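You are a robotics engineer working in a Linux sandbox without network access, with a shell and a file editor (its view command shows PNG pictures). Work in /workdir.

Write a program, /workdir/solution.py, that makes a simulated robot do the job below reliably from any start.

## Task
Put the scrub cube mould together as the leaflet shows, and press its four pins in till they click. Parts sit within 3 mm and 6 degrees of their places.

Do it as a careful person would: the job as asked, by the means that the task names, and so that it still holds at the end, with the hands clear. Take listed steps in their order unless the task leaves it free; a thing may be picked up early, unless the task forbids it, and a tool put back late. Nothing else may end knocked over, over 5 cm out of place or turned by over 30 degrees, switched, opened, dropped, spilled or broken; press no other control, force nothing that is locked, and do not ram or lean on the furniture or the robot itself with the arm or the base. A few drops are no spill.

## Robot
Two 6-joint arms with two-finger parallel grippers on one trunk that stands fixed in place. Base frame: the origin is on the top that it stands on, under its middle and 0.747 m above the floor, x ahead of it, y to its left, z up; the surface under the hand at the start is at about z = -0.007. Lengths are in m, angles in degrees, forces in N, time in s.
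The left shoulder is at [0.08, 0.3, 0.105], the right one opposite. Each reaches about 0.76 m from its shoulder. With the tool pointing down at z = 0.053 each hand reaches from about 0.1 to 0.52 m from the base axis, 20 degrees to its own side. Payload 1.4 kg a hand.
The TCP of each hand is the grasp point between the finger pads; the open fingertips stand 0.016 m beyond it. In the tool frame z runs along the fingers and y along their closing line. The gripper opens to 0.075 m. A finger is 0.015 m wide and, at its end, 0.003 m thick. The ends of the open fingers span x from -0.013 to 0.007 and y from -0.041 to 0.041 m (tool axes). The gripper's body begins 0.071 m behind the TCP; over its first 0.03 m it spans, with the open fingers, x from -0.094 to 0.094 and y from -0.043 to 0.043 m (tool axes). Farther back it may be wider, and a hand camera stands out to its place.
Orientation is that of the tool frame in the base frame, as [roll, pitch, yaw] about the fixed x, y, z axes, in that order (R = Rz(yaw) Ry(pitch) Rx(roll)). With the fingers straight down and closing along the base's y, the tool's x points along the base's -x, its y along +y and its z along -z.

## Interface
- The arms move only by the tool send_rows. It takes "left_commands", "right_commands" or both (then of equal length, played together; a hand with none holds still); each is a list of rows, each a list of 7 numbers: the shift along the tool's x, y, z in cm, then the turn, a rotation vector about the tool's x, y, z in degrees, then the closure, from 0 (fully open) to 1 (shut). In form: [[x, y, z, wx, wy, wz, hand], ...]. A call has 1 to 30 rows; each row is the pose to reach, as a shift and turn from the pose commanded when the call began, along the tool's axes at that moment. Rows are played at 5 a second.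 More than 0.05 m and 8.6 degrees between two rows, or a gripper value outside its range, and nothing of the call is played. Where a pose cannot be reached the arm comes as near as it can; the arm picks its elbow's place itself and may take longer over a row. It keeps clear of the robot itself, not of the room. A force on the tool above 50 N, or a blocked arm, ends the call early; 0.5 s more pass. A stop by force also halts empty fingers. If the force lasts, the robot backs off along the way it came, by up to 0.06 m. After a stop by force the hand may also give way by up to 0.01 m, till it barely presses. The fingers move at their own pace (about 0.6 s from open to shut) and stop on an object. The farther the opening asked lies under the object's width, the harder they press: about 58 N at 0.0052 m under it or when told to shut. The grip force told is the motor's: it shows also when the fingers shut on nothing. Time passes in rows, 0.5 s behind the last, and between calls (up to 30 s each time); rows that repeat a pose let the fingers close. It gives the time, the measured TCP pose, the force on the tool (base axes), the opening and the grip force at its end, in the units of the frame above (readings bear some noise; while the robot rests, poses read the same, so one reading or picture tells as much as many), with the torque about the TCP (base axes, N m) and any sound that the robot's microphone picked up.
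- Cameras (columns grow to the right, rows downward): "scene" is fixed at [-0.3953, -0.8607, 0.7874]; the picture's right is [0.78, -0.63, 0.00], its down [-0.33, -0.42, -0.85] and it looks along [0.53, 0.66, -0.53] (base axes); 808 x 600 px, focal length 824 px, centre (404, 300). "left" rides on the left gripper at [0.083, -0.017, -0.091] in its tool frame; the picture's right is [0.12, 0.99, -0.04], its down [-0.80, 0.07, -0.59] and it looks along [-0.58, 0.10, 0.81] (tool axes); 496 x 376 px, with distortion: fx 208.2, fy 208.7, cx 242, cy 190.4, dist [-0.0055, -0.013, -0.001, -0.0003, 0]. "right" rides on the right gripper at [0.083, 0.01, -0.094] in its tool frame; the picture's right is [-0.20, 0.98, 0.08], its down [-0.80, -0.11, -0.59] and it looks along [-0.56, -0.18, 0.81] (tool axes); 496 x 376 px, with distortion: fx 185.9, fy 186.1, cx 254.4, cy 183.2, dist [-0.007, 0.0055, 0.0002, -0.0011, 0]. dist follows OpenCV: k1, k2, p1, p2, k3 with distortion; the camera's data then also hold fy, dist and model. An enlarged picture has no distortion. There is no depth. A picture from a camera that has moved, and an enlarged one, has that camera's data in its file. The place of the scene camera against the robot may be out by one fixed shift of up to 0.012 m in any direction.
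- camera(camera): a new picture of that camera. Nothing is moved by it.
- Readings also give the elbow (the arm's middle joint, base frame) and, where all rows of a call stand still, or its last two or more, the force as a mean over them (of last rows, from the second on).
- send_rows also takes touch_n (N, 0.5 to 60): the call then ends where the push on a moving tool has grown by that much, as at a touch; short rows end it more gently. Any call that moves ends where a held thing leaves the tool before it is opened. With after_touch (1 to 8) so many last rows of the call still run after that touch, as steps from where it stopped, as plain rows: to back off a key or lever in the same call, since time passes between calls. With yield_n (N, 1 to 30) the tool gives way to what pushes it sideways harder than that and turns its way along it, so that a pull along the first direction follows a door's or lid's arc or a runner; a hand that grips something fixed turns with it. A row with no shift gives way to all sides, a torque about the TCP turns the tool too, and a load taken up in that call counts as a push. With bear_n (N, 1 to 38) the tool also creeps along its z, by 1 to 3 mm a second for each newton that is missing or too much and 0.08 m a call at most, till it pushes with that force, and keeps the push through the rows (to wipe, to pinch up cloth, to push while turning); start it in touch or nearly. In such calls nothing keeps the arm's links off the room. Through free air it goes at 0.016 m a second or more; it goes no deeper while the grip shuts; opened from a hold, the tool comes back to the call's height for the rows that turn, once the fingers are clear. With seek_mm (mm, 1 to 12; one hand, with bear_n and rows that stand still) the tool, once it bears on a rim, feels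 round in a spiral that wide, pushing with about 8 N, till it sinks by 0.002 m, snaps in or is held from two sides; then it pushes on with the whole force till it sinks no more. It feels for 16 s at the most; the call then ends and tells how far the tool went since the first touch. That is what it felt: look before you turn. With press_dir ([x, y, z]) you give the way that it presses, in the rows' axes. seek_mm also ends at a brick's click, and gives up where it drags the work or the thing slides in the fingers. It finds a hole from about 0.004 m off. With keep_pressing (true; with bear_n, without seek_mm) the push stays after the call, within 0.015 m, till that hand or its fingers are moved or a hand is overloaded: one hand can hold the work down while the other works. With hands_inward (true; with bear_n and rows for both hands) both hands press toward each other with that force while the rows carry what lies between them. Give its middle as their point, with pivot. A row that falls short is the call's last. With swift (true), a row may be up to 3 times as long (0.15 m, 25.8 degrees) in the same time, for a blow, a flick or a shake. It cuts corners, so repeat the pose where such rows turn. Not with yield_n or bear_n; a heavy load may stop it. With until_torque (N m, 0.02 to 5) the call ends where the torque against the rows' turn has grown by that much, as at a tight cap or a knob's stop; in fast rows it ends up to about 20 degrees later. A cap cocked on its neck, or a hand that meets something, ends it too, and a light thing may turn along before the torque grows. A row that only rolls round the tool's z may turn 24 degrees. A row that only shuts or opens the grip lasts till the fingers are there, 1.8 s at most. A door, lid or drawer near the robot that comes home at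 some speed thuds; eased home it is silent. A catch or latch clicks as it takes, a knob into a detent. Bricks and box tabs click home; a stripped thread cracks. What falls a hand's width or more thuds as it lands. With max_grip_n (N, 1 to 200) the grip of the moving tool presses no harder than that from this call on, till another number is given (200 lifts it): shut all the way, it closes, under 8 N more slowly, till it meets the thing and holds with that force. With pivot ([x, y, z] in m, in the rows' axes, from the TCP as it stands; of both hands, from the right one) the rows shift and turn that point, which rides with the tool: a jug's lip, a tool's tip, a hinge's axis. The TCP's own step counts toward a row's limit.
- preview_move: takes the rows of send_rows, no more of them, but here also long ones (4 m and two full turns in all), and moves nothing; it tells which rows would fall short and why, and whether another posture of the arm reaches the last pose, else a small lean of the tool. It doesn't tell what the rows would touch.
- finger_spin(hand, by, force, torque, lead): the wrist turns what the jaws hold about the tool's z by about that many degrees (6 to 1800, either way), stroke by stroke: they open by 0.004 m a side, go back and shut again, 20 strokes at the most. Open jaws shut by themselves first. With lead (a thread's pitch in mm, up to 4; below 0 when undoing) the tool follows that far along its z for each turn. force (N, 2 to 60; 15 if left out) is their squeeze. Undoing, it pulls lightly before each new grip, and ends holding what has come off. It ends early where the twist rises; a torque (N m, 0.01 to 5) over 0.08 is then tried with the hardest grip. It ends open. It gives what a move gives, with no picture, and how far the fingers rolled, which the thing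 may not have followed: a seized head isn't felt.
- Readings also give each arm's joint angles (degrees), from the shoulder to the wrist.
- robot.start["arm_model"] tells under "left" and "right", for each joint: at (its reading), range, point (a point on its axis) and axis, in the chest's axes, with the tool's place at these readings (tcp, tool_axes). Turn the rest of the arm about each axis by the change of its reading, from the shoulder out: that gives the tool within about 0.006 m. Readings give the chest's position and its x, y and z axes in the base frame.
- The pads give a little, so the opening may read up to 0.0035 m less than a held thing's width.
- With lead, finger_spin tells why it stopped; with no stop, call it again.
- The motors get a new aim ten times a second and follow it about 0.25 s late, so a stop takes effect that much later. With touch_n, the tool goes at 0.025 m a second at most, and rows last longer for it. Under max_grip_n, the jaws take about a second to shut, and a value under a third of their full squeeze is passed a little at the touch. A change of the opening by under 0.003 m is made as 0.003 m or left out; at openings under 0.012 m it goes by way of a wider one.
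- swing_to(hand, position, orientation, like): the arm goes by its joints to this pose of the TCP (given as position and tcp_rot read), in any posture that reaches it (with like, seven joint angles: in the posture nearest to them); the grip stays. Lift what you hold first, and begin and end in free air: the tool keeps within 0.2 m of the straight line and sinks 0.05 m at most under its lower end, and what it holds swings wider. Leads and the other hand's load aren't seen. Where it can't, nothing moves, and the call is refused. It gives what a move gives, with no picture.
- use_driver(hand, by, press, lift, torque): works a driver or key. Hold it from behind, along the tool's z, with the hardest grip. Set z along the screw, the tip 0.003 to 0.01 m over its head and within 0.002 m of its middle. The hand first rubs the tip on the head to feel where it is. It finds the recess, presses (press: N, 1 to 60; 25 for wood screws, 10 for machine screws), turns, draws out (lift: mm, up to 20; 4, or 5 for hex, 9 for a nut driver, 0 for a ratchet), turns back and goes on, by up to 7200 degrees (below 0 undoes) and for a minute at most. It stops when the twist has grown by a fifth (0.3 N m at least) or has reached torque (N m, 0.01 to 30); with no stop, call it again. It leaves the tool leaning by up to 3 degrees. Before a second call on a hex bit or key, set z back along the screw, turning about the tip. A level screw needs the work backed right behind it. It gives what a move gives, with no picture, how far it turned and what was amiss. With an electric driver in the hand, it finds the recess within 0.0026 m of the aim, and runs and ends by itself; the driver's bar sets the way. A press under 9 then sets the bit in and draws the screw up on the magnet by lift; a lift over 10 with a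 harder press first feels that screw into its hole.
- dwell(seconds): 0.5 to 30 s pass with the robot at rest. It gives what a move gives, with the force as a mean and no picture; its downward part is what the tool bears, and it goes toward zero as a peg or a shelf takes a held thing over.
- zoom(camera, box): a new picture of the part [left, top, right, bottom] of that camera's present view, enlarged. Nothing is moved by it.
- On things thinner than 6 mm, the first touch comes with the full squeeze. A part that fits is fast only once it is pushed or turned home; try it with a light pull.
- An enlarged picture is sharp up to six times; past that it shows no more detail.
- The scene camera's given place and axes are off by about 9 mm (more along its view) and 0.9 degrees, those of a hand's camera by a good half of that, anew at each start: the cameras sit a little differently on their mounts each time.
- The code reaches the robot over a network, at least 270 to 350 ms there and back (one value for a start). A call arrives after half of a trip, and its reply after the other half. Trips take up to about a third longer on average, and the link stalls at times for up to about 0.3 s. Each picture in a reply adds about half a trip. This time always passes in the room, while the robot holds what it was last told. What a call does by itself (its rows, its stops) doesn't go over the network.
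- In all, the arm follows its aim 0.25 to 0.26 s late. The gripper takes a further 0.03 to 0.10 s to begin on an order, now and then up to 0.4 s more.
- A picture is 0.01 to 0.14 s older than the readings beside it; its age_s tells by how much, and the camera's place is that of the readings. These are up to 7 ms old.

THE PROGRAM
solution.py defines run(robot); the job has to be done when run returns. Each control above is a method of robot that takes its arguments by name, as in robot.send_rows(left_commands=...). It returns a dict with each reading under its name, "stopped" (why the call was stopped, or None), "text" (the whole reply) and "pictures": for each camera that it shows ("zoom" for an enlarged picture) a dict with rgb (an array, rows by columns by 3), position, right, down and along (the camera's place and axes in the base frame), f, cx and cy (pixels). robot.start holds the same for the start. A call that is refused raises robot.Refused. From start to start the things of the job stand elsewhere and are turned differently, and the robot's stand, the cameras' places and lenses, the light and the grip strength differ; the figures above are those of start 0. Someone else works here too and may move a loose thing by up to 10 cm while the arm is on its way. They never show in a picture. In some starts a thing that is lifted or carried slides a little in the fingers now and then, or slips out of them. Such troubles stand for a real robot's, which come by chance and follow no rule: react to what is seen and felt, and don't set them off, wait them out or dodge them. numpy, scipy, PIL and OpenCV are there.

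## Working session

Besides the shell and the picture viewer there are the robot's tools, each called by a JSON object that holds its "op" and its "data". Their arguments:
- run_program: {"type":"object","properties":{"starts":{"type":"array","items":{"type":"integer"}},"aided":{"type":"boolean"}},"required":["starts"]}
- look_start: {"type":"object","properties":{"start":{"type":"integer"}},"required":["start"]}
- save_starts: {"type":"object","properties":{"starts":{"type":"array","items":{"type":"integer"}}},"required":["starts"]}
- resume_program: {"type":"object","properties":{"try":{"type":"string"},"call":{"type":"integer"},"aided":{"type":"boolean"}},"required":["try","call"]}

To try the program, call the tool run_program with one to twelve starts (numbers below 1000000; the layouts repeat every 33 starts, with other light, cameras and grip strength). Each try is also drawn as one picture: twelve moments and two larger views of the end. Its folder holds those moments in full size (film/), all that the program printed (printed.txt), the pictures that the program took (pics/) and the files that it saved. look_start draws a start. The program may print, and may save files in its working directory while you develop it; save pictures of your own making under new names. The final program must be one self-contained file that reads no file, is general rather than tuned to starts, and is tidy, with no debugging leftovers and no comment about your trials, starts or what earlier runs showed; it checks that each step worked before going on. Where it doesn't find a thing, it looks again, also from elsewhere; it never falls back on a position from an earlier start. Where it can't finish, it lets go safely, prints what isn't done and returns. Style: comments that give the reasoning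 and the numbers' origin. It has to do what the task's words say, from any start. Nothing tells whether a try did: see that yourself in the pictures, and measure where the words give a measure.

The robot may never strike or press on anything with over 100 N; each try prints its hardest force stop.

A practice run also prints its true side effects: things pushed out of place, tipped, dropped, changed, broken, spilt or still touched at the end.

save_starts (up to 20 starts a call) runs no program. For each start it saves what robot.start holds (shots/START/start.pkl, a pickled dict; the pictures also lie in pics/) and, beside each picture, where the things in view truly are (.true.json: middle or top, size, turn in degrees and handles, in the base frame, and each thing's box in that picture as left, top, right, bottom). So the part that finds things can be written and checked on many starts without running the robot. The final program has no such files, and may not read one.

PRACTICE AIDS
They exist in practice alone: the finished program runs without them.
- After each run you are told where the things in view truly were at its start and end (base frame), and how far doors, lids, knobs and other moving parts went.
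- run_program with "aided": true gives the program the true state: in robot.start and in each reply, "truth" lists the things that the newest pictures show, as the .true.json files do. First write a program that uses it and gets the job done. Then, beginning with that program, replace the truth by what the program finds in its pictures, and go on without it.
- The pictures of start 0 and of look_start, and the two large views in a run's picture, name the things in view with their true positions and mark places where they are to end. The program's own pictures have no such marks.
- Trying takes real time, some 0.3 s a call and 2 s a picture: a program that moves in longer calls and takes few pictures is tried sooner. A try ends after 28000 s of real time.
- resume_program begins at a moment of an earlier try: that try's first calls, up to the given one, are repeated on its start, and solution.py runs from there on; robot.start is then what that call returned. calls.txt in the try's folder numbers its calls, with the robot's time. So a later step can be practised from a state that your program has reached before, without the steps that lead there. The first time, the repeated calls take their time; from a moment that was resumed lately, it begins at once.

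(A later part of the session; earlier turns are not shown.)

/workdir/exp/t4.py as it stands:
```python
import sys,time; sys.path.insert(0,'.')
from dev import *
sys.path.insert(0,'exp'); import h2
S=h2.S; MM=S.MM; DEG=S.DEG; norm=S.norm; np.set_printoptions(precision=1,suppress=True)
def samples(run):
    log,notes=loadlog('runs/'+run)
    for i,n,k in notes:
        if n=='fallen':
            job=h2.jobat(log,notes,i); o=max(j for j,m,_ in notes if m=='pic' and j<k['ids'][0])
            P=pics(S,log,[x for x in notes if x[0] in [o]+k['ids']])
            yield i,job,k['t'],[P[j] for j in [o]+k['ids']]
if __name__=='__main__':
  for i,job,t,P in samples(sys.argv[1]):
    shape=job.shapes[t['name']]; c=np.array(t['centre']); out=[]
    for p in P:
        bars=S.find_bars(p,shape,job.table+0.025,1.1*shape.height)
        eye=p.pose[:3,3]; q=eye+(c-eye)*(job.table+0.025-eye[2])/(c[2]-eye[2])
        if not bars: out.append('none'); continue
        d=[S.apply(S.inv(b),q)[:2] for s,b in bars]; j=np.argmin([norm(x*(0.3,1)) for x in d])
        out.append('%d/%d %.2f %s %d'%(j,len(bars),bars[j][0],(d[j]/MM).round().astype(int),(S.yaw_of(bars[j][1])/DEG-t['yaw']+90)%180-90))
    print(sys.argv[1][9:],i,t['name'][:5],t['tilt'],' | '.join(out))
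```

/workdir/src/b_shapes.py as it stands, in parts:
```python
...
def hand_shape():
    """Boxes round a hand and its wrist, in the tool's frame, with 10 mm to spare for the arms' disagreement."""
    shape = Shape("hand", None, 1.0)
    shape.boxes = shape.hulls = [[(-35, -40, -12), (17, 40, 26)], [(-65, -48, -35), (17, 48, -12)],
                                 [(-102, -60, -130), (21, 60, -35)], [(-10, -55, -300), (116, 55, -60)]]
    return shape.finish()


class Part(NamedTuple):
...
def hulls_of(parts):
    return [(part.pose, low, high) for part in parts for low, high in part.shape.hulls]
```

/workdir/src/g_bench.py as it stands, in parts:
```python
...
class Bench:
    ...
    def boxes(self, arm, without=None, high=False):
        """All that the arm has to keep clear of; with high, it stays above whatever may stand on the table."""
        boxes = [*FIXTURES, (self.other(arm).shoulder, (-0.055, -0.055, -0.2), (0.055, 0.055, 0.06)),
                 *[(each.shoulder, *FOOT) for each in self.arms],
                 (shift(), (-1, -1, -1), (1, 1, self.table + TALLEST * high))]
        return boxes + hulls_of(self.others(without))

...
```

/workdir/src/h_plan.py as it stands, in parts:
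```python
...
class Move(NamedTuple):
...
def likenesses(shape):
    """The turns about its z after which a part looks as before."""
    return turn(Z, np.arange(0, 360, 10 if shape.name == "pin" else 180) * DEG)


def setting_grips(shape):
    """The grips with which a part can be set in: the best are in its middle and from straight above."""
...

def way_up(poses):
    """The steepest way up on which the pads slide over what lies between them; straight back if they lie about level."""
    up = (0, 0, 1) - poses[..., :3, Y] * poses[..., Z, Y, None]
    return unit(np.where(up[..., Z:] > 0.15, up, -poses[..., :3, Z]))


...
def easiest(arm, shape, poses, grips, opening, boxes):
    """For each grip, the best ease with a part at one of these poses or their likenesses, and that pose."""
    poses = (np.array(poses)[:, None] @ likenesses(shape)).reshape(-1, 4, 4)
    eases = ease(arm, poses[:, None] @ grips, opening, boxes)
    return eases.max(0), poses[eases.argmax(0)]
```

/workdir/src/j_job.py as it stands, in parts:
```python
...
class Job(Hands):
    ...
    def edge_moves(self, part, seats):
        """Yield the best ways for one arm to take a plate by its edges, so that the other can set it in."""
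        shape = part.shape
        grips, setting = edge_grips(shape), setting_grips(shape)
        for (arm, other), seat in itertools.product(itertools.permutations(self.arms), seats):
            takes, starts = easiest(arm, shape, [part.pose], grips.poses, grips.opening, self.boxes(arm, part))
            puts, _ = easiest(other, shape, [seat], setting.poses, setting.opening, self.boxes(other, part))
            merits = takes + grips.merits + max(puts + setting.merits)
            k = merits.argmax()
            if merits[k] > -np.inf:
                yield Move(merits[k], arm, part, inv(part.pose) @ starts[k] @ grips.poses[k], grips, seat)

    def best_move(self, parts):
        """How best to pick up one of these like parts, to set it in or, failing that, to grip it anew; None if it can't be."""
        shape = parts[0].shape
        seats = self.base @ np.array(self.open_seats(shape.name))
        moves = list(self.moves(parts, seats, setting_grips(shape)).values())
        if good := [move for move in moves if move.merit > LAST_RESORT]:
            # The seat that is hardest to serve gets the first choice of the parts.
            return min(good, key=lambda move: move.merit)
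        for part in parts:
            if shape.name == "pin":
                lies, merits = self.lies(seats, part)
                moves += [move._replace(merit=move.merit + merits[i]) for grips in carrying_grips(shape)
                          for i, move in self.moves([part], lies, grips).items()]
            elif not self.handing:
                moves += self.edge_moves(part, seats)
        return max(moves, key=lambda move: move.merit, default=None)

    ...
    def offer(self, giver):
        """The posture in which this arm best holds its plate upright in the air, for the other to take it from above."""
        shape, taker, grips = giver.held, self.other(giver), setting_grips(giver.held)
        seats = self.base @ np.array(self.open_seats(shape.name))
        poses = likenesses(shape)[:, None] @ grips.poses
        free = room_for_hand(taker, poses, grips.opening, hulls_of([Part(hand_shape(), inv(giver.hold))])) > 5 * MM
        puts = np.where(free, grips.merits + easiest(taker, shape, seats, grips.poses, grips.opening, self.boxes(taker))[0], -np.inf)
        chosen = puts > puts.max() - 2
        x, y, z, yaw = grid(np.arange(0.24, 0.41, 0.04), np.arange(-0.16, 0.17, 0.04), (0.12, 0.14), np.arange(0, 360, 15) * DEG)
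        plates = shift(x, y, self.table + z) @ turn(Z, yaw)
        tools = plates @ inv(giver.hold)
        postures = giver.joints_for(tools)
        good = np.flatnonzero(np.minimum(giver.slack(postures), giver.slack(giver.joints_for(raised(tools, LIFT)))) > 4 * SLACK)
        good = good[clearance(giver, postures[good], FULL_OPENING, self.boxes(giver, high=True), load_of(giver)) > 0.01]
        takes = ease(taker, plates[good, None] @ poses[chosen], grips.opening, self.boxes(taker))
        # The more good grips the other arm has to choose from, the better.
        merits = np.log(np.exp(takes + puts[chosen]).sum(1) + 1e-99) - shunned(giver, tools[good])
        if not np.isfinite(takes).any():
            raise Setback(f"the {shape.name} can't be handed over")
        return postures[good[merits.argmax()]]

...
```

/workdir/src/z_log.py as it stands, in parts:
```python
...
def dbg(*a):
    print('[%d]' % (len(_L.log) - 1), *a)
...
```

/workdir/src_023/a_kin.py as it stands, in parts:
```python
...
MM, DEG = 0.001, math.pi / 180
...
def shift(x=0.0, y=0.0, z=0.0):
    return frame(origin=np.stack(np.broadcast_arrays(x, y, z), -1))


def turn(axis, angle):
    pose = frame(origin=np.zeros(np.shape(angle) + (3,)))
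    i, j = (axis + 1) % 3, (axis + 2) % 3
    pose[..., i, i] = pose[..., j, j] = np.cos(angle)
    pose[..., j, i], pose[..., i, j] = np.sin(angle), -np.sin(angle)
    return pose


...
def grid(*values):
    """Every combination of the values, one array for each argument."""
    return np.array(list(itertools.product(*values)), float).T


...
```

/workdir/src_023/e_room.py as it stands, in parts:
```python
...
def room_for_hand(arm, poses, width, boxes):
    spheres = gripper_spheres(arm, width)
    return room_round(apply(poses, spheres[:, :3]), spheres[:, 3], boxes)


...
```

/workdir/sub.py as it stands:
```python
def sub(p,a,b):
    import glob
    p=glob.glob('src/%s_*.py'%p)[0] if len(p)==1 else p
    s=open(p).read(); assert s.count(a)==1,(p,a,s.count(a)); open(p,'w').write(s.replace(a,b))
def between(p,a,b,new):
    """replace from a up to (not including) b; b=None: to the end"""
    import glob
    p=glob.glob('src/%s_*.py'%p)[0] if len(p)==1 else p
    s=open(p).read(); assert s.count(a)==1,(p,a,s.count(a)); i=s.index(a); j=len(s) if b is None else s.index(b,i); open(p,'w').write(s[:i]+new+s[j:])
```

```bash
cd /workdir && cat src/f_find.py src/z_log.py; cat build.sh exp/t6.py exp/h2.py par.sh
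```

```text
# ---------------------------------------------------------------- finding things

def base_guesses(picture, shape, height):
    """Poses at which the picture shows something like the base: a white square with four dark grooves."""
    pitch = 4 * MM
    white = picture.strength("white", 1.0)
    white = np.clip(white / np.percentile(white, 97), 0.5, 1)

    def respond(flat):
        flat, scores = np.nan_to_num(flat, nan=0.75), []
        for size in (0.9, 1.0, 1.1):
            x, y = np.abs(np.meshgrid(*[np.arange(-35, 36) * pitch / shape.unit / size] * 2))
            beyond = np.maximum(x - BASE_HALF[0], y - BASE_HALF[1])
            grooves = (x < GROOVE_HALF_LENGTH) & np.any([np.abs(y - middle) < 5 for middle, _ in GROOVES], 0)
            top, border = (beyond < 0) & ~grooves, (beyond > 0) & (beyond < 14)
            pattern = 2 * top / top.sum() - border / border.sum() - grooves / grooves.sum()
            scores.append(cv2.filter2D(flat, -1, pattern.astype(np.float32), borderType=cv2.BORDER_REPLICATE))
        return np.max(scores, 0)

    return [pose for _, pose in sweep(picture, white, height, pitch, np.arange(-180, 0, 4) * DEG, respond, 0.1, 3)]


def find_base(picture, shape, height):
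    """The pose of the bare base, wherever the picture shows it, or None."""
    for guess in base_guesses(picture, shape, height):
        pose, share = fit([picture], [(shape, np.eye(4))], guess, (10, 10, 30, 4, 4, 4), 14)
        pose, share = fit([picture], [(shape, np.eye(4))], pose, (10, 10, 30, 4, 4, 4), 7)
        if share > 0.82:
            return pose
    return None


def find_fingertips(arm, pictures):
    """Where the point between the open fingertips lies in the hand's camera."""
    # The fingers stay dark while what lies behind them changes from picture to picture.
    picture = copy.copy(pictures[0])
    picture.rgb, picture.maps = np.max([other.rgb for other in pictures], 0), {}
    picture.pose, picture.hidden = arm.told_mount, 0 * picture.hidden
    guesses = shift(*grid(*[(-0.01, 0, 0.01)] * 3))
    pose, share = best_fit([picture], fingertips_shape(arm.width), guesses, (6, 6, 6, 0.01, 0.01, 0.01), 10)
    dbg("tips", pose[:3, 3] / MM, share)
    return apply(inv(arm.told_mount) @ pose, TIPS) if share > 0.75 else None


def calibrate(arm, sightings, tips, base):
    """Fit the arm's joint and camera errors, the base's pose and the kit's scale to sightings of the base.

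    A sighting is a read posture and the pose that a base of scale 1 has in the camera; base is a first guess.
    Gives the base, the scale and the worst miss in standard deviations.
    """
    postures, seen = (np.array(values) for values in zip(*sightings))
    postures = postures + [arm.sag(posture) for posture in postures]
    # How far each may be out: the base's x, y, z and yaw, the scale, the joints' zeros, the camera's seat.
    spreads = np.r_[0.05, 0.05, 0.01, 10 * DEG, 0.05, [0.8 * DEG] * 3, [2.5 * DEG] * 3, [5 * MM] * 3, [0.35 * DEG] * 3]

    def misses(x):
        x = x * spreads
        cameras = arm.pose_at(postures + x[5:11]) @ arm.told_mount @ motion(x[11:])
        found = cameras @ frame(seen[:, :3, :3], seen[:, :3, 3] * (1 + x[4]))
        base_misses = twist(inv(nudged(base, np.r_[x[:3], 0, 0, x[3]])) @ found) / np.repeat([0.8 * MM, 0.2 * DEG], 3)
        tip_misses = (apply(arm.told_mount @ motion(x[11:]), tips) - TIPS) / (0.3 * MM)
        return np.r_[base_misses.ravel(), tip_misses]

    x = least_squares(lambda x: np.r_[misses(x), x], np.zeros(len(spreads)), loss="soft_l1", f_scale=2.0).x
    worst, x = np.abs(misses(x)).max(), x * spreads
    arm.joint_errors, arm.mount_error = x[5:11], motion(x[11:])
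    return nudged(base, np.r_[x[:3], 0, 0, x[3]]), 1 + x[4], worst


def find_bars(picture, shape, height, width):
    """Where the picture shows a bar of the plate's colour and length, at this height and of this width at most."""
    pitch = 1.25 * MM
    aside, length = round((width / 2 + 4 * MM) / pitch), round(2 * shape.half_length / pitch)

    def respond(flat):
        # What faces up catches the most light: it has more of the colour than both its sides, by much more than the
        # tenth that the table's grain makes. What is hidden counts a little for it.
        ridge = (flat - np.maximum(np.roll(flat, aside, 0), np.roll(flat, -aside, 0))) / (flat + 15)
        return cv2.blur(np.nan_to_num(np.clip((ridge - 0.1) / 0.25, -0.3, 1), nan=0.2), (length, max(3, aside // 2)))

    return sweep(picture, picture.strength(shape.colour), height, pitch, np.arange(0, 180, 2) * DEG, respond, 0.5, 5)


def find_plates(picture, shape, floor, others, least=0.5):
    """The plates of this kind that stand on a floor at this height, as (how well they were seen, part)."""
    found = []
    for score, top in find_bars(picture, shape, floor + shape.height, shape.thickness):
        guess = top @ shift(z=-shape.height)
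        if norm(top[:3, 3] - picture.pose[:3, 3]) < SIGHT and not any(same_place(guess, part.pose) for _, part in found):
            pose, share = fit_standing(picture, shape, guess, [part for part in others if not same_place(guess, part.pose)])
            dbg("  plate", shape.name, pose[:3, 3] / MM, round(yaw_of(pose) / DEG, 1), "score %.2f share %.2f" % (score, share))
            if share > least:
                found.append((score + share, Part(shape, pose)))
    return found


def beyond_ends(part, margin):
    """The two points that lie this far beyond the ends of a plate's top edge."""
    return apply(part.pose, grid(np.array([-1, 1]) * (part.shape.half_length + margin), [0], [part.shape.height]).T)


def fit_standing(picture, shape, guess, others):
    """Fit an upright plate. Its long edges match wherever it is slid along itself, so several places are tried."""
    return best_fit([picture], shape, guess @ shift(x=np.arange(-24, 25, 8) * MM), (8, 4, 1.5, 0.2, 0.2, 2), 6, others)


def same_place(pose, other):
    """Whether two plates at these poses would stand in each other."""
    return np.all(np.abs(apply(inv(pose), other[:3, 3])[:2]) < (0.11, 0.009))


FALLEN_DOUBTS = (10, 10, 10, 12, 8, 8)


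def centred(shape):
    """A plate in the frame of its middle, about which a fit turns it best."""
    return Part(shape, shift(z=-shape.height / 2))


def is_new(picture, shape, middle, others):
    """Whether a plate with its middle at this pose is mostly in the picture, and is none of the others."""
    known = [apply(part.pose, (0, 0, shape.height / 2)) for part in others if part.shape is shape]
    # In full view, about half of a shape's edge points show.
    shown = len(Outline(picture, shape, middle @ centred(shape).pose, others).uv) / len(shape.points)
    return shown > 0.2 and all(norm(point - middle[:3, 3]) > 0.015 for point in known)


def fallen_guesses(picture, shape, height, others):
    """Likely poses, the best first, for the middle of a plate that lies in any way at about this height."""
    along, roll = grid(np.arange(-40, 41, 16) * MM, np.arange(0, 360, 45) * DEG)
    fits = []
    for _, bar in find_bars(picture, shape, height, 1.1 * shape.height):
        for step in np.outer((-0.025, 0, 0.025), unit(bar[:3, 3] - picture.pose[:3, 3])):
            guesses = frame(origin=step) @ bar @ shift(x=along) @ turn(X, roll)
            fits += [fit([picture], [centred(shape)], guess, FALLEN_DOUBTS, 10, others) for guess in guesses]
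    return [pose for pose, share in sorted(fits, key=lambda result: -result[1]) if share > 0.5 and is_new(picture, shape, pose, others)]


def find_fallen(pictures, shape, height, others):
    """The pose of such a plate, or None. One picture can't tell a tilt toward the camera from one away; two can."""
    members, best = [centred(shape)], (None, 0.6)
    for pose in itertools.chain(*(fallen_guesses(picture, shape, height, others)[:20] for picture in pictures)):
        pose, _ = fit(pictures, members, pose, FALLEN_DOUBTS, 8, others)
        alone = [fit([picture], members, pose, FALLEN_DOUBTS, 3, others)[0] for picture in pictures]
        point, miss, shifted = crossing(pictures, [picture.project(seen[:3, 3]) for picture, seen in zip(pictures, alone)])
        pose, share = fit(shifted, members, frame(pose[:3, :3], point), FALLEN_DOUBTS, 3, others)
        if miss < 4 * MM and all(is_new(picture, shape, pose, others) for picture in pictures):
            best = best_of([best, (pose @ members[0].pose, share)])
    dbg("  fallen", shape.name, "%.2f" % best[1], *(() if best[0] is None else (best[0][:3, 3] / MM, best[0][Z, :3])))
    return best[0]


def red_mask(picture):
    red = cv2.GaussianBlur(picture.rgb[..., 0], (0, 0), 1.0)
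    return np.uint8((picture.strength("red", 1.0) > 15 + 0.4 * red) & (picture.hidden == 0))


def red_spots(picture):
    """The middles, in pixels, of the red patches that are large enough to be heads of pins."""
    _, _, stats, middles = cv2.connectedComponentsWithStats(red_mask(picture))
    return middles[1:][stats[1:, cv2.CC_STAT_AREA] > (0.007 / 0.35 * picture.f) ** 2]


def crossing(pictures, spots):
    """The point nearest to the sight lines through these pixels, by how much they miss it, and the pictures shifted
    so that they don't: two camera places disagree by a millimetre or two, which is many pixels when enlarged."""
    across = [np.eye(3) - np.outer(picture.ray(spot), picture.ray(spot)) for picture, spot in zip(pictures, spots)]
    point = np.linalg.solve(sum(across) + 1e-9 * np.eye(3), sum(a @ picture.pose[:3, 3] for a, picture in zip(across, pictures)))
    steps = [a @ (point - picture.pose[:3, 3]) for a, picture in zip(across, pictures)]
    pictures = [copy.copy(picture) for picture in pictures]
    for picture, step in zip(pictures, steps):
        picture.pose = frame(origin=step) @ picture.pose
    return point, norm(steps).max(), pictures


PIN_DOUBTS = (3, 3, 3, 25, 25, 0.01)


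def find_pins(pictures, shape, near, table, others):
    """The poses of the pin nearest to this point and of those that touch it, in two pictures from different sides."""
    crossings = [crossing(pictures, spots) for spots in itertools.product(*map(red_spots, pictures))]
    crossings = [(norm(point[:2] - near[:2]) + 3 * miss, point, shifted) for point, miss, shifted in crossings
                 if miss < 6 * MM and 0 < point[Z] - table < 0.08]
    if not crossings:
        return []
    _, point, pictures = min(crossings, key=lambda choice: choice[0])
    # Heads that touch make one red patch, so lying pins are also tried all round its middle.
    bearing, out, yaw, tilt = np.c_[[0, 0, 0, 0], grid([0], [0], range(0, 360, 60), [45]), grid([0], [0], range(0, 180, 30), [90]),
                                    grid(range(0, 360, 45), [0.013], range(0, 180, 30), [90])]
    guesses = frame(origin=point) @ turn(Z, bearing * DEG) @ shift(x=out) @ turn(Z, yaw * DEG) @ turn(Y, tilt * DEG)
    fits = [best_fit(pictures, shape, [guess], PIN_DOUBTS, 5, others) for guess in guesses]
    masks, pins = [red_mask(picture) for picture in pictures], []
    for pose, share in sorted(fits, key=lambda result: -result[1]):
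        core = apply(pose, grid((-4, 4), (-4, 4), range(-12, 13, 4)).T * shape.unit)
        red = np.mean([sample(mask, picture.project(core)) for mask, picture in zip(masks, pictures)])
        if share > 0.2 and red > (0.8 if pins else 0.5) and all(norm(pose[:3, 3] - pin[:3, 3]) > 0.9 * shape.thickness for pin in pins):
            pose, share = settle_pin(pictures, shape, pose, table, others)
            if share > 0.5:
                pins.append(pose)
    return pins


def settle_pin(pictures, shape, pose, table, others):
    """Refine a rough fit of a pin's head, and find out at which end the shaft is."""
    alone = [best_fit([picture], shape, [pose], PIN_DOUBTS, 4, others)[0] for picture in pictures]
    point, miss, pictures = crossing(pictures, [picture.project(seen[:3, 3]) for picture, seen in zip(pictures, alone)])
    pose, _ = best_fit(pictures, shape, [frame(pose[:3, :3], point)], PIN_DOUBTS, 3, others)
    ends = [best_fit(pictures, shape, [end], PIN_DOUBTS, 2, others) for end in (pose, pose @ turn(Y, math.pi))]
    evidence = [share + 0.3 * sum(shaft_contrast(picture, shape, end) for picture in pictures) for end, share in ends]
    if abs(pose[Z, Z]) > 0.75:
        # A steep pin stands on its tip if its head is high enough for that.
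        evidence = [end[Z, Z] * (pose[Z, 3] - table - 0.026) for end, _ in ends]
    pose, share = ends[np.argmax(evidence)]
    pose[Z, 3] = max(pose[Z, 3], table + 0.4 * shape.thickness)
    dbg("  pin", pose[:3, 3] / MM, pose[:3, Z], np.array([e[1] for e in ends]), np.array(evidence), "miss %.1f" % (miss / MM))
    return unspun(pose), share


def unspun(pose):
    """A pin's pose, turned about the pin's axis till its y is level."""
    x, y, z = pose[:3, Z]
    return frame(origin=pose[:3, 3]) @ turn(Z, math.atan2(y, x)) @ turn(Y, math.atan2(math.hypot(x, y), z))


def shaft_contrast(picture, shape, pose):
    """How clearly a grey rod stands out from both its sides where this pin's shaft should be."""
    line = apply(pose, np.outer(np.linspace(-21, -32, 8), (0, 0, shape.unit)))
    aside = unit(np.cross(pose[:3, Z], line[0] - picture.pose[:3, 3])) * shape.unit
    steps = np.add.outer((0, SHAFT_RADIUS + 1.5, -SHAFT_RADIUS - 1.5), np.arange(-2, 3))
    uv = picture.project(line + steps[..., None, None] * aside)
    middle, *sides = sample(cv2.GaussianBlur(picture.rgb, (0, 0), 1.2), uv)
    grey = np.ptp(middle, axis=-1) < 0.35 * middle.max(-1)
    # Blue is the colour in which the shaft outshines both the wood and its own shadow on the tray.
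    contrast = np.min([middle[..., 2] - side[..., 2] for side in sides], 0) / (middle[..., 2] + 10)
    return np.mean(np.maximum(contrast, 0) * grey * picture.shows(uv).all(0), -1).max()


import pickle as _pickle, time as _time
class _Logged:
    def __init__(self, robot):
        self._r = robot; self.start = robot.start; self.Refused = robot.Refused
        self.log = [('start', {}, self._strip(robot.start))]
        self.notes = []
    def _strip(self, r):
        o = dict(r)
        o['pictures'] = {k: {a: (b if a != 'rgb' else cv2.imencode('.jpg', b[:, :, ::-1], [cv2.IMWRITE_JPEG_QUALITY, 93, cv2.IMWRITE_JPEG_SAMPLING_FACTOR, cv2.IMWRITE_JPEG_SAMPLING_FACTOR_444])[1].tobytes()) for a, b in v.items()} for k, v in r.get('pictures', {}).items()}
        return o
    def __getattr__(self, name):
        f = getattr(self._r, name)
        def g(**kw):
            try:
                r = f(**kw)
            except Exception as e:
                self.log.append((name, kw, {'refused': str(e)})); raise
            self.log.append((name, kw, self._strip(r)))
            return r
        return g
_run = run
_L = None
def dbg(*a):
    print('[%d]' % (len(_L.log) - 1), *a)
def dbg_index():
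    return len(_L.log) - 1
def keep(name, **kw):
    import copy
    _L.notes.append((len(_L.log) - 1, name, copy.deepcopy(kw)))
def run(robot):
    global _L
    np.set_printoptions(precision=2, suppress=True, linewidth=200)
    L = _L = _Logged(robot); t0 = _time.time(); c0 = _time.process_time()
    try:
        _run(L)
    except BaseException:
        import traceback; print('CRASH', traceback.format_exc())
    finally:
        _pickle.dump((L.log, L.notes), open('log.pkl', 'wb'))
        print('wall %.0f cpu %.0f calls %d' % (_time.time() - t0, _time.process_time() - c0, len(L.log)))
        print(' ' * 3000)
def save_state(job):
    keep("state", job={k: ([(p.shape.name, p.pose) for p in v] if k in ("built", "loose", "tray", "taken") else v) for k, v in job.__dict__.items() if k not in ("arms", "shapes", "move")},
         move=job.move and (job.move.part.shape.name, job.move.part.pose, job.move.goal),
         arms=[{k: (v.name if k == "held" and v else v) for k, v in a.__dict__.items() if k not in ("robot", "lens", "reply", "full_view")} for a in job.arms])
#!/bin/bash
# usage: build.sh file1 file2 ... -> dev solution.py with logger
cat "$@" src/z_log.py > solution.py && python3 -m py_compile solution.py
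import sys,time,os; sys.path.insert(0,'exp'); import fake, h2
h2.S=fake.S
from t4 import *
S.keep=lambda *a,**k:None; np.set_printoptions(precision=0)
for i,job,t,P in samples(sys.argv[1]):
    shape=job.shapes[t['name']]; f='v/fp_%s_%d.pkl'%(sys.argv[1],i); S.dbg=lambda *a:None
    if not os.path.exists(f): pickle.dump(S.find_fallen(P[1:],shape,job.table+0.03,job.others()),open(f,'wb'))
    pose=pickle.load(open(f,'rb'))
    if pose is None: continue
    out=[]; t0=time.time()
    S.dbg=lambda *a: out.append('%s %s l%d w%d x%d'%(a[2][0],a[3],a[6],a[8],cur[0].grip[0,3]/MM) if a[0]=='MOVE' else 'OFFER %s %d'%a[1:3]) if a[0] in('MOVE','OFFER') else None
    rb=fake.Fake(job.arms[0].robot.start); rb.arms={a.hand:a for a in job.arms}; cur=[None]
    for a in job.arms:
        a.robot=rb; a.look=lambda *x:None; a.command=a.reading; rb.cmd[a.hand]=a.reading; a.foot_error=np.eye(4)
    rb.arms={a.hand:type('A',(),dict(slack=lambda s,j:1,joints_for=lambda s,p:0))() for a in job.arms}
    job.refit=lambda arm,part,reach:part.pose.copy(); job.see_held=lambda arm,p,r:arm.hold; job.see_mould=lambda *a:None; job.known={*S.PLATES,'pin'}
    pick=job.pick
    def pk(move): rb.obj=move.kind.width; cur[0]=move; pick(move)
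    job.pick=pk; part=S.Part(shape,pose); job.loose.append(part); ff=S.find_fallen
    view=job.view
    def vw(arm,target,*a):
        view(arm,target,*a); g=job.other(arm); out.append('v%.0f'%(np.arcsin(S.unit(target-(arm.pose@arm.mount)[:3,3])@(g.pose@g.hold)[:3,1])/DEG))
    job.view=vw
    try:
        job.take_one([part])
        for _ in range(3):
            if job.unchecked: break
            st=job.next_step(); S.find_fallen=lambda *a:st[1].pose@st[1].hold; st[0](*st[1:])
    except S.Setback as e: out.append('FAIL %s'%e)
    S.find_fallen=ff
    print(sys.argv[1][9:],i,t['name'][:5],'t%.0f'%(np.arccos(pose[2,2])/DEG),' | '.join(out),'%.0fs'%(time.time()-t0),flush=True)
"""which sphere is nearest to which box at a call"""
import sys; sys.path.insert(0,'.')
from dev import *
S=loadsrc(); MM=S.MM; np.set_printoptions(precision=1,suppress=True)
def jobat(log,notes,call):
    st=[n for j,m,n in notes if m=='state' and j<=call][-1]
    job=S.Job(Replay(log)); job.__dict__.update(st['job']); sc=job.unit/MM
    job.shapes={'pin':S.pin_shape(sc),**{n:S.plate_shape(n,sc) for n in S.PLATES}}; sh=dict(job.shapes,base=S.base_shape(sc),tray=S.tray_shape(sc))
    for k in('built','loose','tray','taken'): setattr(job,k,[S.Part(sh[n],p) for n,p in getattr(job,k)])
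    j=call
    while 'left_position' not in log[j][2]: j-=1
    for a,d in zip(job.arms,st['arms']):
        a.__dict__.update(d); a.held=a.held and sh[a.held]; a.read(log[j][2])
    return job
if __name__=='__main__':
  for arg in sys.argv[1:]:
    run,call,h=arg.split(':'); log,notes=loadlog('runs/'+run); job=jobat(log,notes,int(call)); a=job.arms[h=='r']
    c,r=S.arm_spheres(a,a.joints[None],a.width); c=c[0]; out=[]
    for bi,(pose,lo,hi) in enumerate(job.boxes(a)):
        loc=S.apply(S.inv(pose),c); be=np.maximum(lo-loc,loc-hi); d=S.norm(np.maximum(be,0))+np.minimum(be.max(1),0)-r; d[:5]=1; k=d.argmin()
        out.append((d[k],lo,hi,S.apply(S.inv(a.pose),c[k])))
    print(arg,'force',a.force,'table',job.table/MM,'joints',a.joints/S.DEG)
    for d,lo,hi,p in sorted(out,key=lambda o:o[0])[:4]: print('  %.1f'%(d/MM),np.array(lo)/MM,np.array(hi)/MM,'tool',p/MM)
#!/bin/bash
# par.sh script args... : two at a time
s=$1; shift; export OMP_NUM_THREADS=1; printf '%s\n' "$@" | xargs -P2 -n1 python3 $s 2>&1
```

```bash
cd /workdir && python3 - <<'E'
from sub import *
sub('j','''        chosen = puts > puts.max() - 2
''','''        leans = grips.poses[:, X, Z]
        chosen = np.isfinite(puts) & (puts >= np.where(leans[:, None] == leans, puts[:, None], -np.inf).max(-1))  # the best of each lean
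''')
E
cat exp/fake.py exp/fake2.py; time ./par.sh exp/t6.py $(cd runs; ls -d 023_*) | cut -c1-220
```

```text
"""kinematic dry run: no pictures; perception is bypassed"""
import sys,time; sys.path.insert(0,'exp')
from p1 import *
from scipy.spatial.transform import Rotation as R
class Fake:
    class Refused(Exception): pass
    def __init__(s,start):
        s.start=start; s.state=dict(start); s.calls=0; s.rows=0; s.obj=0
        s.cmd={h:S.frame(R.from_euler('xyz',start[h+'_tcp_rot'],degrees=True).as_matrix(),start[h+'_position']) for h in('left','right')}
    def reply(s):
        s.calls+=1
        for h,c in s.cmd.items(): s.state[h+'_position']=c[:3,3]; s.state[h+'_tcp_rot']=R.from_matrix(c[:3,:3]).as_euler('xyz',degrees=True)
        return dict(s.state,stopped=None,text='',heard='snap')
    def swing_to(s,**k): return s.reply()
    def send_rows(s,**k):
        for h in s.cmd:
            if h+'_commands' in k:
                prev=np.eye(4); assert 1<=len(k[h+'_commands'])<=30
                for row in np.array(k[h+'_commands']):
                    m=S.motion(np.r_[row[:3]/100,row[3:6]*DEG]); t=S.twist(S.inv(prev)@m); prev=m; s.rows+=1
                    assert S.norm(t[:3])<.05 and S.norm(t[3:])<8.6*DEG and 0<=row[6]<=1,(t,row)
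                    a=s.arms[h]; assert a.slack(a.joints_for(s.cmd[h]@m))>0,('limit',a.joints_for(s.cmd[h]@m)/DEG)
                s.cmd[h]=s.cmd[h]@m; s.state[h+'_gripper_width']=max((1-row[6])*.075,s.obj)
        return s.reply()
def dry(n,pins,plates=True):
    job,g=world(n,S.Job); rb=Fake(job.arms[0].robot.start); rb.arms={a.hand:a for a in job.arms}
    for a in job.arms: a.robot=rb; a.look=lambda *x:None
    job.refit=lambda arm,part,reach:part.pose.copy(); job.see_held=lambda arm,p,r:arm.hold; job.see_mould=lambda *a:None; job.known={*S.PLATES,'pin'}
    pick=job.pick
    def pk(move): rb.obj=move.kind.width; pick(move)
    job.pick=pk
    def add(name):
        job.fetch(name); job.deliver([a for a in job.arms if a.held][0])
    for name in S.PLATES:
        while job.open_seats(name):
            if plates: add(name)
            else: job.built.append(S.Part(job.shapes[name],job.open_seats(name)[0]))
    job.loose=[S.Part(job.shapes['pin'],p) for p in pins(job,g)]
    for it in range(12):
        if not job.loose: break
        k=len(job.built); add('pin')
        if len(job.built)>k: rb.obj=0; job.inspect=lambda p:S.shift(z=-.01); job.forget_clicks(); job.bring_home(job.built[-1])
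    assert not job.loose,'loops'
    print(n,'calls',rb.calls,'rows',rb.rows)
def somepins(job,g,flip=0):
    import json
    out=[]; n=job.n; rng=np.random.default_rng(n+100*flip)
    for t in g('locking pin'):
        hs=np.arange(0,360,3.); tilt=t['tilt']*DEG; L=25.6*job.unit; r=9.03*job.unit
        P=S.shift(*t['centre'])@S.turn(2,hs*DEG)@S.turn(1,tilt)
        dev=np.abs((hs-t['yaw'])%180-90); cost=np.minimum((dev/(3+2*abs(t['tilt']-90)))**2,9) if rng.uniform()<.6 else np.zeros(len(hs))
        P=P@S.shift(z=9.85*job.unit); pts=S.apply(S.inv(job.tray[0].pose)@P,job.shapes['pin'].points[::10])
        for lo,hi in job.tray[0].shape.hulls: cost+=np.maximum(np.minimum(pts-lo,hi-pts).min(-1).max(-1)/S.MM-.7,0)**2
        w=S.apply(P,job.shapes['pin'].points[::10]); cost+=np.maximum((.104-w[...,0].min(1))*1000,0)**2*(abs(t['centre'][1]-.3)<.11)
        if abs(t['tilt']-90)>5 and t['tilt']>50:
            low=S.apply(S.inv(job.tray[0].pose)@P,np.outer(np.linspace(-33,-16,8) if t['tilt']>90 else np.linspace(-15,15,8),(0,0,job.unit)))
            cost+=np.abs(np.maximum(abs(low[...,0])/job.unit-115,abs(low[...,1])/job.unit-117)).min(1)**2/4
        out.append(P[np.argmin(cost+rng.uniform(0,.01,len(hs)))])
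    return out
if __name__=='__main__':
    S.dbg=lambda *a: print(*a) if a[0] in('MOVE','RELAY') else None
    np.set_printoptions(precision=1)
    for n in map(int,sys.argv[1:]):
        t0=time.time(); dry(n,somepins); print('%.0fs'%(time.time()-t0))
import sys,time; sys.path.insert(0,'exp')
from fake import *
np.set_printoptions(precision=0)
for n in map(int,sys.argv[1:]):
    out=[]
    S.dbg=lambda *a: out.append(('%s%s%s%s(%d)'%(a[2][0],a[6],'' if 14<a[8]<22 else 'S' if a[8]<14 else 'E','o'*int(abs(a[9][0])>1)+'k'*int(abs(a[9][1])>1),-float(a[3])) if a[0]=='MOVE' else 'LAY')) if a[0] in('MOVE','LAY') else None
    keepjob=[]
    def pins(job,g): keepjob.append(job); return somepins(job,g,n//100)
    import io,contextlib
    try:
        with contextlib.redirect_stdout(io.StringIO()): dry(n%100,pins,False)
        res='ok'
    except (S.Setback,AssertionError) as e:
        job=keepjob[0]; res='FAIL %s '%e+' '.join('%s%s'%((S.inv(job.tray[0].pose)@p.pose)[:3,3]*1000,(S.inv(job.tray[0].pose)@p.pose)[:3,2]*100) for p in job.loose)
    print(n,' '.join(out),res,flush=True)
12 90 side  t113 FAIL no arm can take the side wall from where it is 0s
12 112 long  t51 FAIL no arm can take the long divider from where it is 1s
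11 67 side  t75 l -5.4 l90 w46 x-62 | FAIL the side wall can't be handed over 1s
12 146 end w t1 r -0.7 l0 w10 x12 1s
11 111 long  t101 l -3.9 l90 w46 x-15 | FAIL the long divider can't be handed over 1s
16 137 long  t0 l -0.1 l0 w4 x0 1s
15 98 side  t88 l -3.8 l90 w47 x20 | OFFER [ 240. -120.  128.] 30 | v25 | v-21 | r -2.6 l30 w10 x-28 2s
15 120 long  t1 l -0.1 l0 w4 x0 1s
16 161 end w t85 r -4.0 l90 w34 x-42 | FAIL the end wall can't be handed over 1s
16 183 end w t63 r -3.8 l90 w34 x-4 | FAIL the end wall can't be handed over 1s
15 140 long  t91 l -3.5 l90 w47 x63 | FAIL the long divider can't be handed over 1s
15 167 end w t94 l -6.2 l90 w37 x45 | OFFER [ 320. -160.  128.] 30 | v22 | v-22 | r -2.4 l40 w10 x-18 2s
17 100 side  t83 l -6.7 l90 w48 x20 | OFFER [280. -80. 139.] 45 | v22 | v-20 | r -2.6 l30 w10 x-28 2s
17 120 long  t0 l -0.1 l0 w4 x0 1s
16 204 cross t90 l -5.6 l90 w34 x34 | OFFER [ 240. -120.  131.] -150 | v21 | v-25 | r -1.9 l20 w4 x-13 8s
17 144 long  t92 l -1.2 l90 w48 x-20 | OFFER [ 240. -160.  139.] -165 | v14 | v-26 | r -5.0 l40 w4 x68 2s
17 171 end w t48 FAIL no arm can take the end wall from where it is 1s
21 190 end w t82 r -2.7 l90 w35 x0 | OFFER [280.  80. 128.] 0 | v14 | v-24 | l -6.7 l40 w10 x-41 2s
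21 210 cross t25 r -5.8 l20 w4 x44 1s
21 231 cross t89 r -2.0 l90 w35 x0 | FAIL the cross divider can't be handed over 2s
7 170 long  t1 l -0.1 l0 w4 x0 1s
19 199 end w t70 r -7.0 l90 w36 x36 | OFFER [240.  40. 129.] -60 | v22 | v-24 | l -3.6 l20 w10 x-44 7s
19 222 cross t91 r -7.5 l90 w36 x0 | OFFER [400. 120. 129.] -75 | v24 | v-13 | l -5.0 l30 w4 x-43 7s
8 214 cross t28 FAIL no arm can take the cross divider from where it is 1s
7 206 end w t64 r -4.2 l90 w35 x0 | OFFER [240.  80. 137.] 150 | v22 | v-17 | l -14.5 l20 w10 x-40 | FAIL no clear way for the right arm 9s
7 232 end w t91 l -1.3 l90 w35 x0 | FAIL the end wall can't be handed over 1s
8 242 cross t96 l -3.0 l90 w37 x4 | OFFER [ 240. -160.  133.] -165 | v17 | v-26 | r -11.5 l40 w4 x47 2s
7 256 cross t5 l -0.6 l10 w4 x2 1s
9 299 cross t19 l -2.5 l20 w4 x5 1s
9 325 cross t1 l -0.9 l10 w4 x2 1s
9 349 cross t25 FAIL no arm can take the cross divider from where it is 1s
8 269 cross t90 l -1.0 l90 w37 x0 | OFFER [ 280. -160.  133.] 30 | v24 | v-21 | r -6.6 l20 w4 x39 6s
real	0m39.235s
user	1m14.821s
sys	0m0.745s
```

```bash
cd /workdir && python3 - <<'E'
from sub import *
sub('j','''        if not np.isfinite(takes).any():
''','''        dbg("OFFERS", free.sum(), chosen.sum(), len(good), np.isfinite(takes).sum(), np.isfinite(puts).sum())
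        if not np.isfinite(takes).any():
''')
E
sed -i "s/if a\[0\] in('MOVE','OFFER') else None/if a[0] in('MOVE','OFFER') else out.append(str([int(v) for v in a[1:]])) if a[0]=='OFFERS' else None/" exp/t6.py; ./par.sh exp/t6.py 023_start11 023_start16 023_start15 023_start7 | cut -c1-220
```

```text
16 137 long  t0 l -0.1 l0 w4 x0 1s
11 67 side  t75 l -5.4 l90 w46 x-62 | [219, 7, 129, 0, 109] | FAIL the side wall can't be handed over 1s
16 161 end w t85 r -4.0 l90 w34 x-42 | [109, 8, 152, 0, 39] | FAIL the end wall can't be handed over 1s
11 111 long  t101 l -3.9 l90 w46 x-15 | [16, 1, 154, 0, 2] | FAIL the long divider can't be handed over 1s
16 183 end w t63 r -3.8 l90 w34 x-4 | [18, 0, 173, 0, 0] | FAIL the end wall can't be handed over 1s
15 98 side  t88 l -3.8 l90 w47 x20 | [119, 6, 160, 396, 47] | OFFER [ 240. -120.  128.] 30 | v25 | v-21 | r -2.6 l30 w10 x-28 2s
15 120 long  t1 l -0.1 l0 w4 x0 1s
15 140 long  t91 l -3.5 l90 w47 x63 | [223, 7, 126, 0, 116] | FAIL the long divider can't be handed over 1s
15 167 end w t94 l -6.2 l90 w37 x45 | [141, 10, 135, 331, 90] | OFFER [ 320. -160.  128.] 30 | v22 | v-22 | r -2.4 l40 w10 x-18 3s
16 204 cross t90 l -5.6 l90 w34 x34 | [111, 9, 144, 59, 57] | OFFER [ 240. -120.  131.] -150 | v21 | v-25 | r -1.9 l20 w4 x-13 8s
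7 170 long  t1 l -0.1 l0 w4 x0 1s
7 206 end w t64 r -4.2 l90 w35 x0 | [61, 7, 151, 58, 13] | OFFER [240.  80. 137.] 150 | v22 | v-17 | l -14.5 l20 w10 x-40 | FAIL no clear way for the right arm 9s
7 232 end w t91 l -1.3 l90 w35 x0 | [58, 5, 145, 0, 10] | FAIL the end wall can't be handed over 1s
7 256 cross t5 l -0.6 l10 w4 x2 1s
```

```bash
cd /workdir && python3 - <<'E'
from sub import *
sub('j','''        x, y, z, yaw = grid(np.arange(0.24, 0.41, 0.04), np.arange(-0.16, 0.17, 0.04), (0.12, 0.14), np.arange(0, 360, 15) * DEG)
        plates = shift(x, y, self.table + z) @ turn(Z, yaw)
''','''        x, y, z, yaw, tilt = grid(np.arange(0.2, 0.41, 0.05), np.arange(-0.2, 0.21, 0.05), (0.1, 0.12), range(0, 360, 15), (-25, 0, 25))
        plates = shift(x, y, self.table + z) @ turn(Z, yaw * DEG) @ turn(X, tilt * DEG)
''')
E
./par.sh exp/t6.py $(cd runs; ls -d 023_*) | grep l90 | cut -c1-220
```

```text
11 67 side  t75 l -5.4 l90 w46 x-62 | [219, 7, 174, 61, 109] | OFFER [ 250. -100.  112.] 0 | v-1 | v-27 | r -3.4 l20 w10 x-5 2s
11 111 long  t101 l -3.9 l90 w46 x-15 | [16, 1, 185, 0, 2] | FAIL the long divider can't be handed over 1s
15 98 side  t88 l -3.8 l90 w47 x20 | [119, 6, 243, 739, 47] | OFFER [ 250. -100.  108.] -30 | v-1 | v-16 | r -4.3 l10 w10 x-17 2s
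16 161 end w t85 r -4.0 l90 w34 x-42 | [109, 8, 231, 409, 39] | OFFER [200. -50. 111.] 30 | v27 | v1 | l -3.3 l0 w9 x11 2s
15 140 long  t91 l -3.5 l90 w47 x63 | [223, 7, 173, 58, 116] | OFFER [ 250. -100.  108.] 180 | v31 | v0 | r -2.7 l10 w4 x2 3s
16 183 end w t63 r -3.8 l90 w34 x-4 | [18, 0, 260, 0, 0] | FAIL the end wall can't be handed over 1s
15 167 end w t94 l -6.2 l90 w37 x45 | [141, 10, 215, 321, 90] | OFFER [ 200. -100.  108.] 15 | v3 | v-31 | r -4.5 l40 w10 x-18 3s
16 204 cross t90 l -5.6 l90 w34 x34 | [111, 9, 211, 111, 57] | OFFER [200.  50. 111.] -165 | v24 | v1 | r -3.9 l10 w4 x-4 3s
17 100 side  t83 l -6.7 l90 w48 x20 | [123, 8, 251, 791, 67] | OFFER [ 250. -100.  119.] -30 | v-0 | v-17 | r -2.8 l0 w10 x-12 2s
19 199 end w t70 r -7.0 l90 w36 x36 | [33, 5, 262, 649, 19] | OFFER [ 250. -150.  109.] 15 | v19 | v1 | l -5.7 l20 w10 x-44 2s
17 144 long  t92 l -1.2 l90 w48 x-20 | [50, 4, 206, 167, 7] | OFFER [ 200. -150.  119.] -165 | v26 | v3 | r -6.5 l10 w4 x-55 3s
19 222 cross t91 r -7.5 l90 w36 x0 | [72, 7, 236, 489, 19] | OFFER [300.  50. 109.] 30 | v28 | v1 | l -5.9 l10 w4 x-36 3s
21 190 end w t82 r -2.7 l90 w35 x0 | [61, 6, 246, 526, 12] | OFFER [250. 100. 108.] 15 | v26 | v1 | l -6.7 l0 w10 x-34 2s
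7 206 end w t64 r -4.2 l90 w35 x0 | [61, 7, 202, 128, 13] | OFFER [200.  50. 117.] -180 | v-0 | v-23 | l -3.7 l0 w10 x-30 2s
21 231 cross t89 r -2.0 l90 w35 x0 | [63, 6, 199, 55, 16] | OFFER [200.  50. 108.] 0 | v31 | v0 | l -6.1 l0 w4 x34 3s
7 232 end w t91 l -1.3 l90 w35 x0 | [58, 5, 205, 16, 10] | OFFER [200.   0. 117.] 0 | v-1 | v-20 | r -6.5 l0 w10 x34 2s
8 242 cross t96 l -3.0 l90 w37 x4 | [49, 3, 249, 335, 5] | OFFER [ 300. -200.  113.] 135 | v20 | v1 | r -13.6 l40 w4 x47 3s
8 269 cross t90 l -1.0 l90 w37 x0 | [72, 6, 205, 77, 16] | OFFER [200.   0. 113.] 0 | v-0 | v-23 | r -10.0 l10 w4 x35 3s
```

```bash
cd /workdir && python3 - <<'E'
from sub import *
sub('h','''def way_up(poses):''','''def clear_of(arm, shape, edge_grip):
    """For each likeness of a plate and each setting grip, whether it is clear of another hand that has this grip."""
    grips, hand = setting_grips(shape), hulls_of([Part(hand_shape(), edge_grip)])
    return room_for_hand(arm, likenesses(shape)[:, None] @ grips.poses, grips.opening, hand) > 3 * MM


def way_up(poses):''')
between('j','''        for (arm, other), seat in itertools.product(itertools.permutations(self.arms), seats):''','''    def best_move''','''        for arm, other in itertools.permutations(self.arms):
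            takes, starts = easiest(arm, shape, [part.pose], grips.poses, grips.opening, self.boxes(arm, part))
            clear = [clear_of(other, shape, grip).any(0) for grip in grips.poses]
            for seat in seats:
                puts, _ = easiest(other, shape, [seat], setting.poses, setting.opening, self.boxes(other, part))
                merits = takes + grips.merits + np.where(clear, puts + setting.merits, -np.inf).max(1)
                k = merits.argmax()
                if merits[k] > -np.inf:
                    yield Move(merits[k], arm, part, inv(part.pose) @ starts[k] @ grips.poses[k], grips, seat)

''')
between('j','''        poses = likenesses(shape)[:, None] @ grips.poses
        free =''','''        leans = grips''','''        puts = grips.merits + easiest(taker, shape, seats, grips.poses, grips.opening, self.boxes(taker))[0]
        puts = np.where(clear_of(taker, shape, inv(giver.hold)), puts, -np.inf)
''')
sub('j','''plates[good, None] @ poses[chosen], grips''','''plates[good, None] @ (likenesses(shape)[:, None] @ grips.poses)[chosen], grips''')
sub('j','''        dbg("OFFERS", free.sum(), chosen.sum(), len(good), np.isfinite(takes).sum(), np.isfinite(puts).sum())
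''','')
E
sed -n '/def edge_moves/,/def best_move/p;/def offer/,/def hand_over/p' src/j_job.py; ./par.sh exp/t6.py $(cd runs; ls -d 023_*) | grep -v "l0 w4 x0" | cut -c1-220
```

```text
    def edge_moves(self, part, seats):
        """Yield the best ways for one arm to take a plate by its edges, so that the other can set it in."""
        shape = part.shape
        grips, setting = edge_grips(shape), setting_grips(shape)
        for arm, other in itertools.permutations(self.arms):
            takes, starts = easiest(arm, shape, [part.pose], grips.poses, grips.opening, self.boxes(arm, part))
            clear = [clear_of(other, shape, grip).any(0) for grip in grips.poses]
            for seat in seats:
                puts, _ = easiest(other, shape, [seat], setting.poses, setting.opening, self.boxes(other, part))
                merits = takes + grips.merits + np.where(clear, puts + setting.merits, -np.inf).max(1)
                k = merits.argmax()
                if merits[k] > -np.inf:
                    yield Move(merits[k], arm, part, inv(part.pose) @ starts[k] @ grips.poses[k], grips, seat)

    def best_move(self, parts):
    def offer(self, giver):
        """The posture in which this arm best holds its plate upright in the air, for the other to take it from above."""
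        shape, taker, grips = giver.held, self.other(giver), setting_grips(giver.held)
        seats = self.base @ np.array(self.open_seats(shape.name))
        puts = grips.merits + easiest(taker, shape, seats, grips.poses, grips.opening, self.boxes(taker))[0]
        puts = np.where(clear_of(taker, shape, inv(giver.hold)), puts, -np.inf)
        leans = grips.poses[:, X, Z]
        chosen = np.isfinite(puts) & (puts >= np.where(leans[:, None] == leans, puts[:, None], -np.inf).max(-1))  # the best of each lean
        x, y, z, yaw, tilt = grid(np.arange(0.2, 0.41, 0.05), np.arange(-0.2, 0.21, 0.05), (0.1, 0.12), range(0, 360, 15), (-25, 0, 25))
        plates = shift(x, y, self.table + z) @ turn(Z, yaw * DEG) @ turn(X, tilt * DEG)
        tools = plates @ inv(giver.hold)
        postures = giver.joints_for(tools)
        good = np.flatnonzero(np.minimum(giver.slack(postures), giver.slack(giver.joints_for(raised(tools, LIFT)))) > 4 * SLACK)
        good = good[clearance(giver, postures[good], FULL_OPENING, self.boxes(giver, high=True), load_of(giver)) > 0.01]
        takes = ease(taker, plates[good, None] @ (likenesses(shape)[:, None] @ grips.poses)[chosen], grips.opening, self.boxes(taker))
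        # The more good grips the other arm has to choose from, the better.
        merits = np.log(np.exp(takes + puts[chosen]).sum(1) + 1e-99) - shunned(giver, tools[good])
        if not np.isfinite(takes).any():
            raise Setback(f"the {shape.name} can't be handed over")
        return postures[good[merits.argmax()]]

    def hand_over(self, giver):
12 90 side  t113 FAIL no arm can take the side wall from where it is 5s
11 67 side  t75 l -5.4 l90 w46 x-62 | OFFER [ 250. -100.  112.] 0 | v-1 | v-27 | r -3.4 l20 w10 x-5 7s
12 112 long  t51 FAIL no arm can take the long divider from where it is 5s
12 146 end w t1 r -0.7 l0 w10 x12 1s
11 111 long  t101 l -7.9 l90 w46 x-15 | FAIL the long divider can't be handed over 6s
15 98 side  t88 l -5.4 l90 w47 x20 | OFFER [250. -50. 108.] -30 | v-1 | v-17 | r -4.3 l10 w10 x-17 7s
16 161 end w t85 r -4.0 l90 w34 x38 | OFFER [250.  50. 111.] 30 | v21 | v0 | l -2.3 l0 w9 x0 6s
16 183 end w t63 r -6.2 l90 w34 x-42 | OFFER [200. -50. 111.] 30 | v27 | v1 | l -3.6 l0 w9 x15 5s
15 140 long  t91 l -3.5 l90 w47 x63 | OFFER [ 250. -100.  108.] 180 | v31 | v0 | r -2.7 l10 w4 x2 7s
16 204 cross t90 l -5.6 l90 w34 x34 | OFFER [200.  50. 111.] -165 | v24 | v1 | r -3.9 l10 w4 x-4 6s
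15 167 end w t94 l -6.2 l90 w37 x-37 | OFFER [ 200. -100.  108.] 0 | v0 | v-24 | r -2.1 l0 w10 x0 6s
19 199 end w t70 r -8.8 l90 w36 x36 | OFFER [ 250. -150.  109.] 15 | v19 | v1 | l -5.7 l20 w10 x-44 6s
17 100 side  t83 l -7.2 l90 w48 x20 | OFFER [250.  50. 119.] -15 | v-1 | v-20 | r -2.8 l0 w10 x-12 8s
19 222 cross t91 r -9.6 l90 w36 x0 | OFFER [300.  50. 109.] 30 | v28 | v1 | l -5.9 l10 w4 x-36 6s
17 144 long  t92 l -1.6 l90 w48 x-20 | OFFER [250.  50. 119.] 165 | v20 | v1 | r -3.5 l10 w4 x13 7s
21 190 end w t82 r -5.3 l90 w35 x0 | OFFER [300. -50. 108.] 15 | v26 | v0 | l -6.7 l0 w10 x-34 5s
21 210 cross t25 r -5.8 l20 w4 x44 1s
17 171 end w t48 FAIL no arm can take the end wall from where it is 4s
21 231 cross t89 r -4.0 l90 w35 x0 | OFFER [200.  50. 108.] 0 | v31 | v0 | l -6.1 l0 w4 x34 6s
7 206 end w t64 r -5.8 l90 w35 x0 | OFFER [200.  50. 117.] -180 | v-0 | v-23 | l -3.7 l0 w10 x-30 6s
8 214 cross t28 FAIL no arm can take the cross divider from where it is 4s
7 232 end w t91 l -4.5 l90 w35 x0 | OFFER [200.   0. 117.] 0 | v-1 | v-20 | r -6.5 l0 w10 x34 5s
7 256 cross t5 l -0.6 l10 w4 x2 1s
9 299 cross t19 l -2.5 l20 w4 x5 1s
9 325 cross t1 l -0.9 l10 w4 x2 1s
8 242 cross t96 r -5.4 l90 w37 x4 | OFFER [200.  -0. 113.] -15 | v31 | v1 | l -6.1 l0 w4 x37 6s
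9 349 cross t25 FAIL no arm can take the cross divider from where it is 4s
8 269 cross t90 l -3.4 l90 w37 x0 | OFFER [200.   0. 113.] 0 | v-0 | v-23 | r -10.0 l10 w4 x35 6s
```

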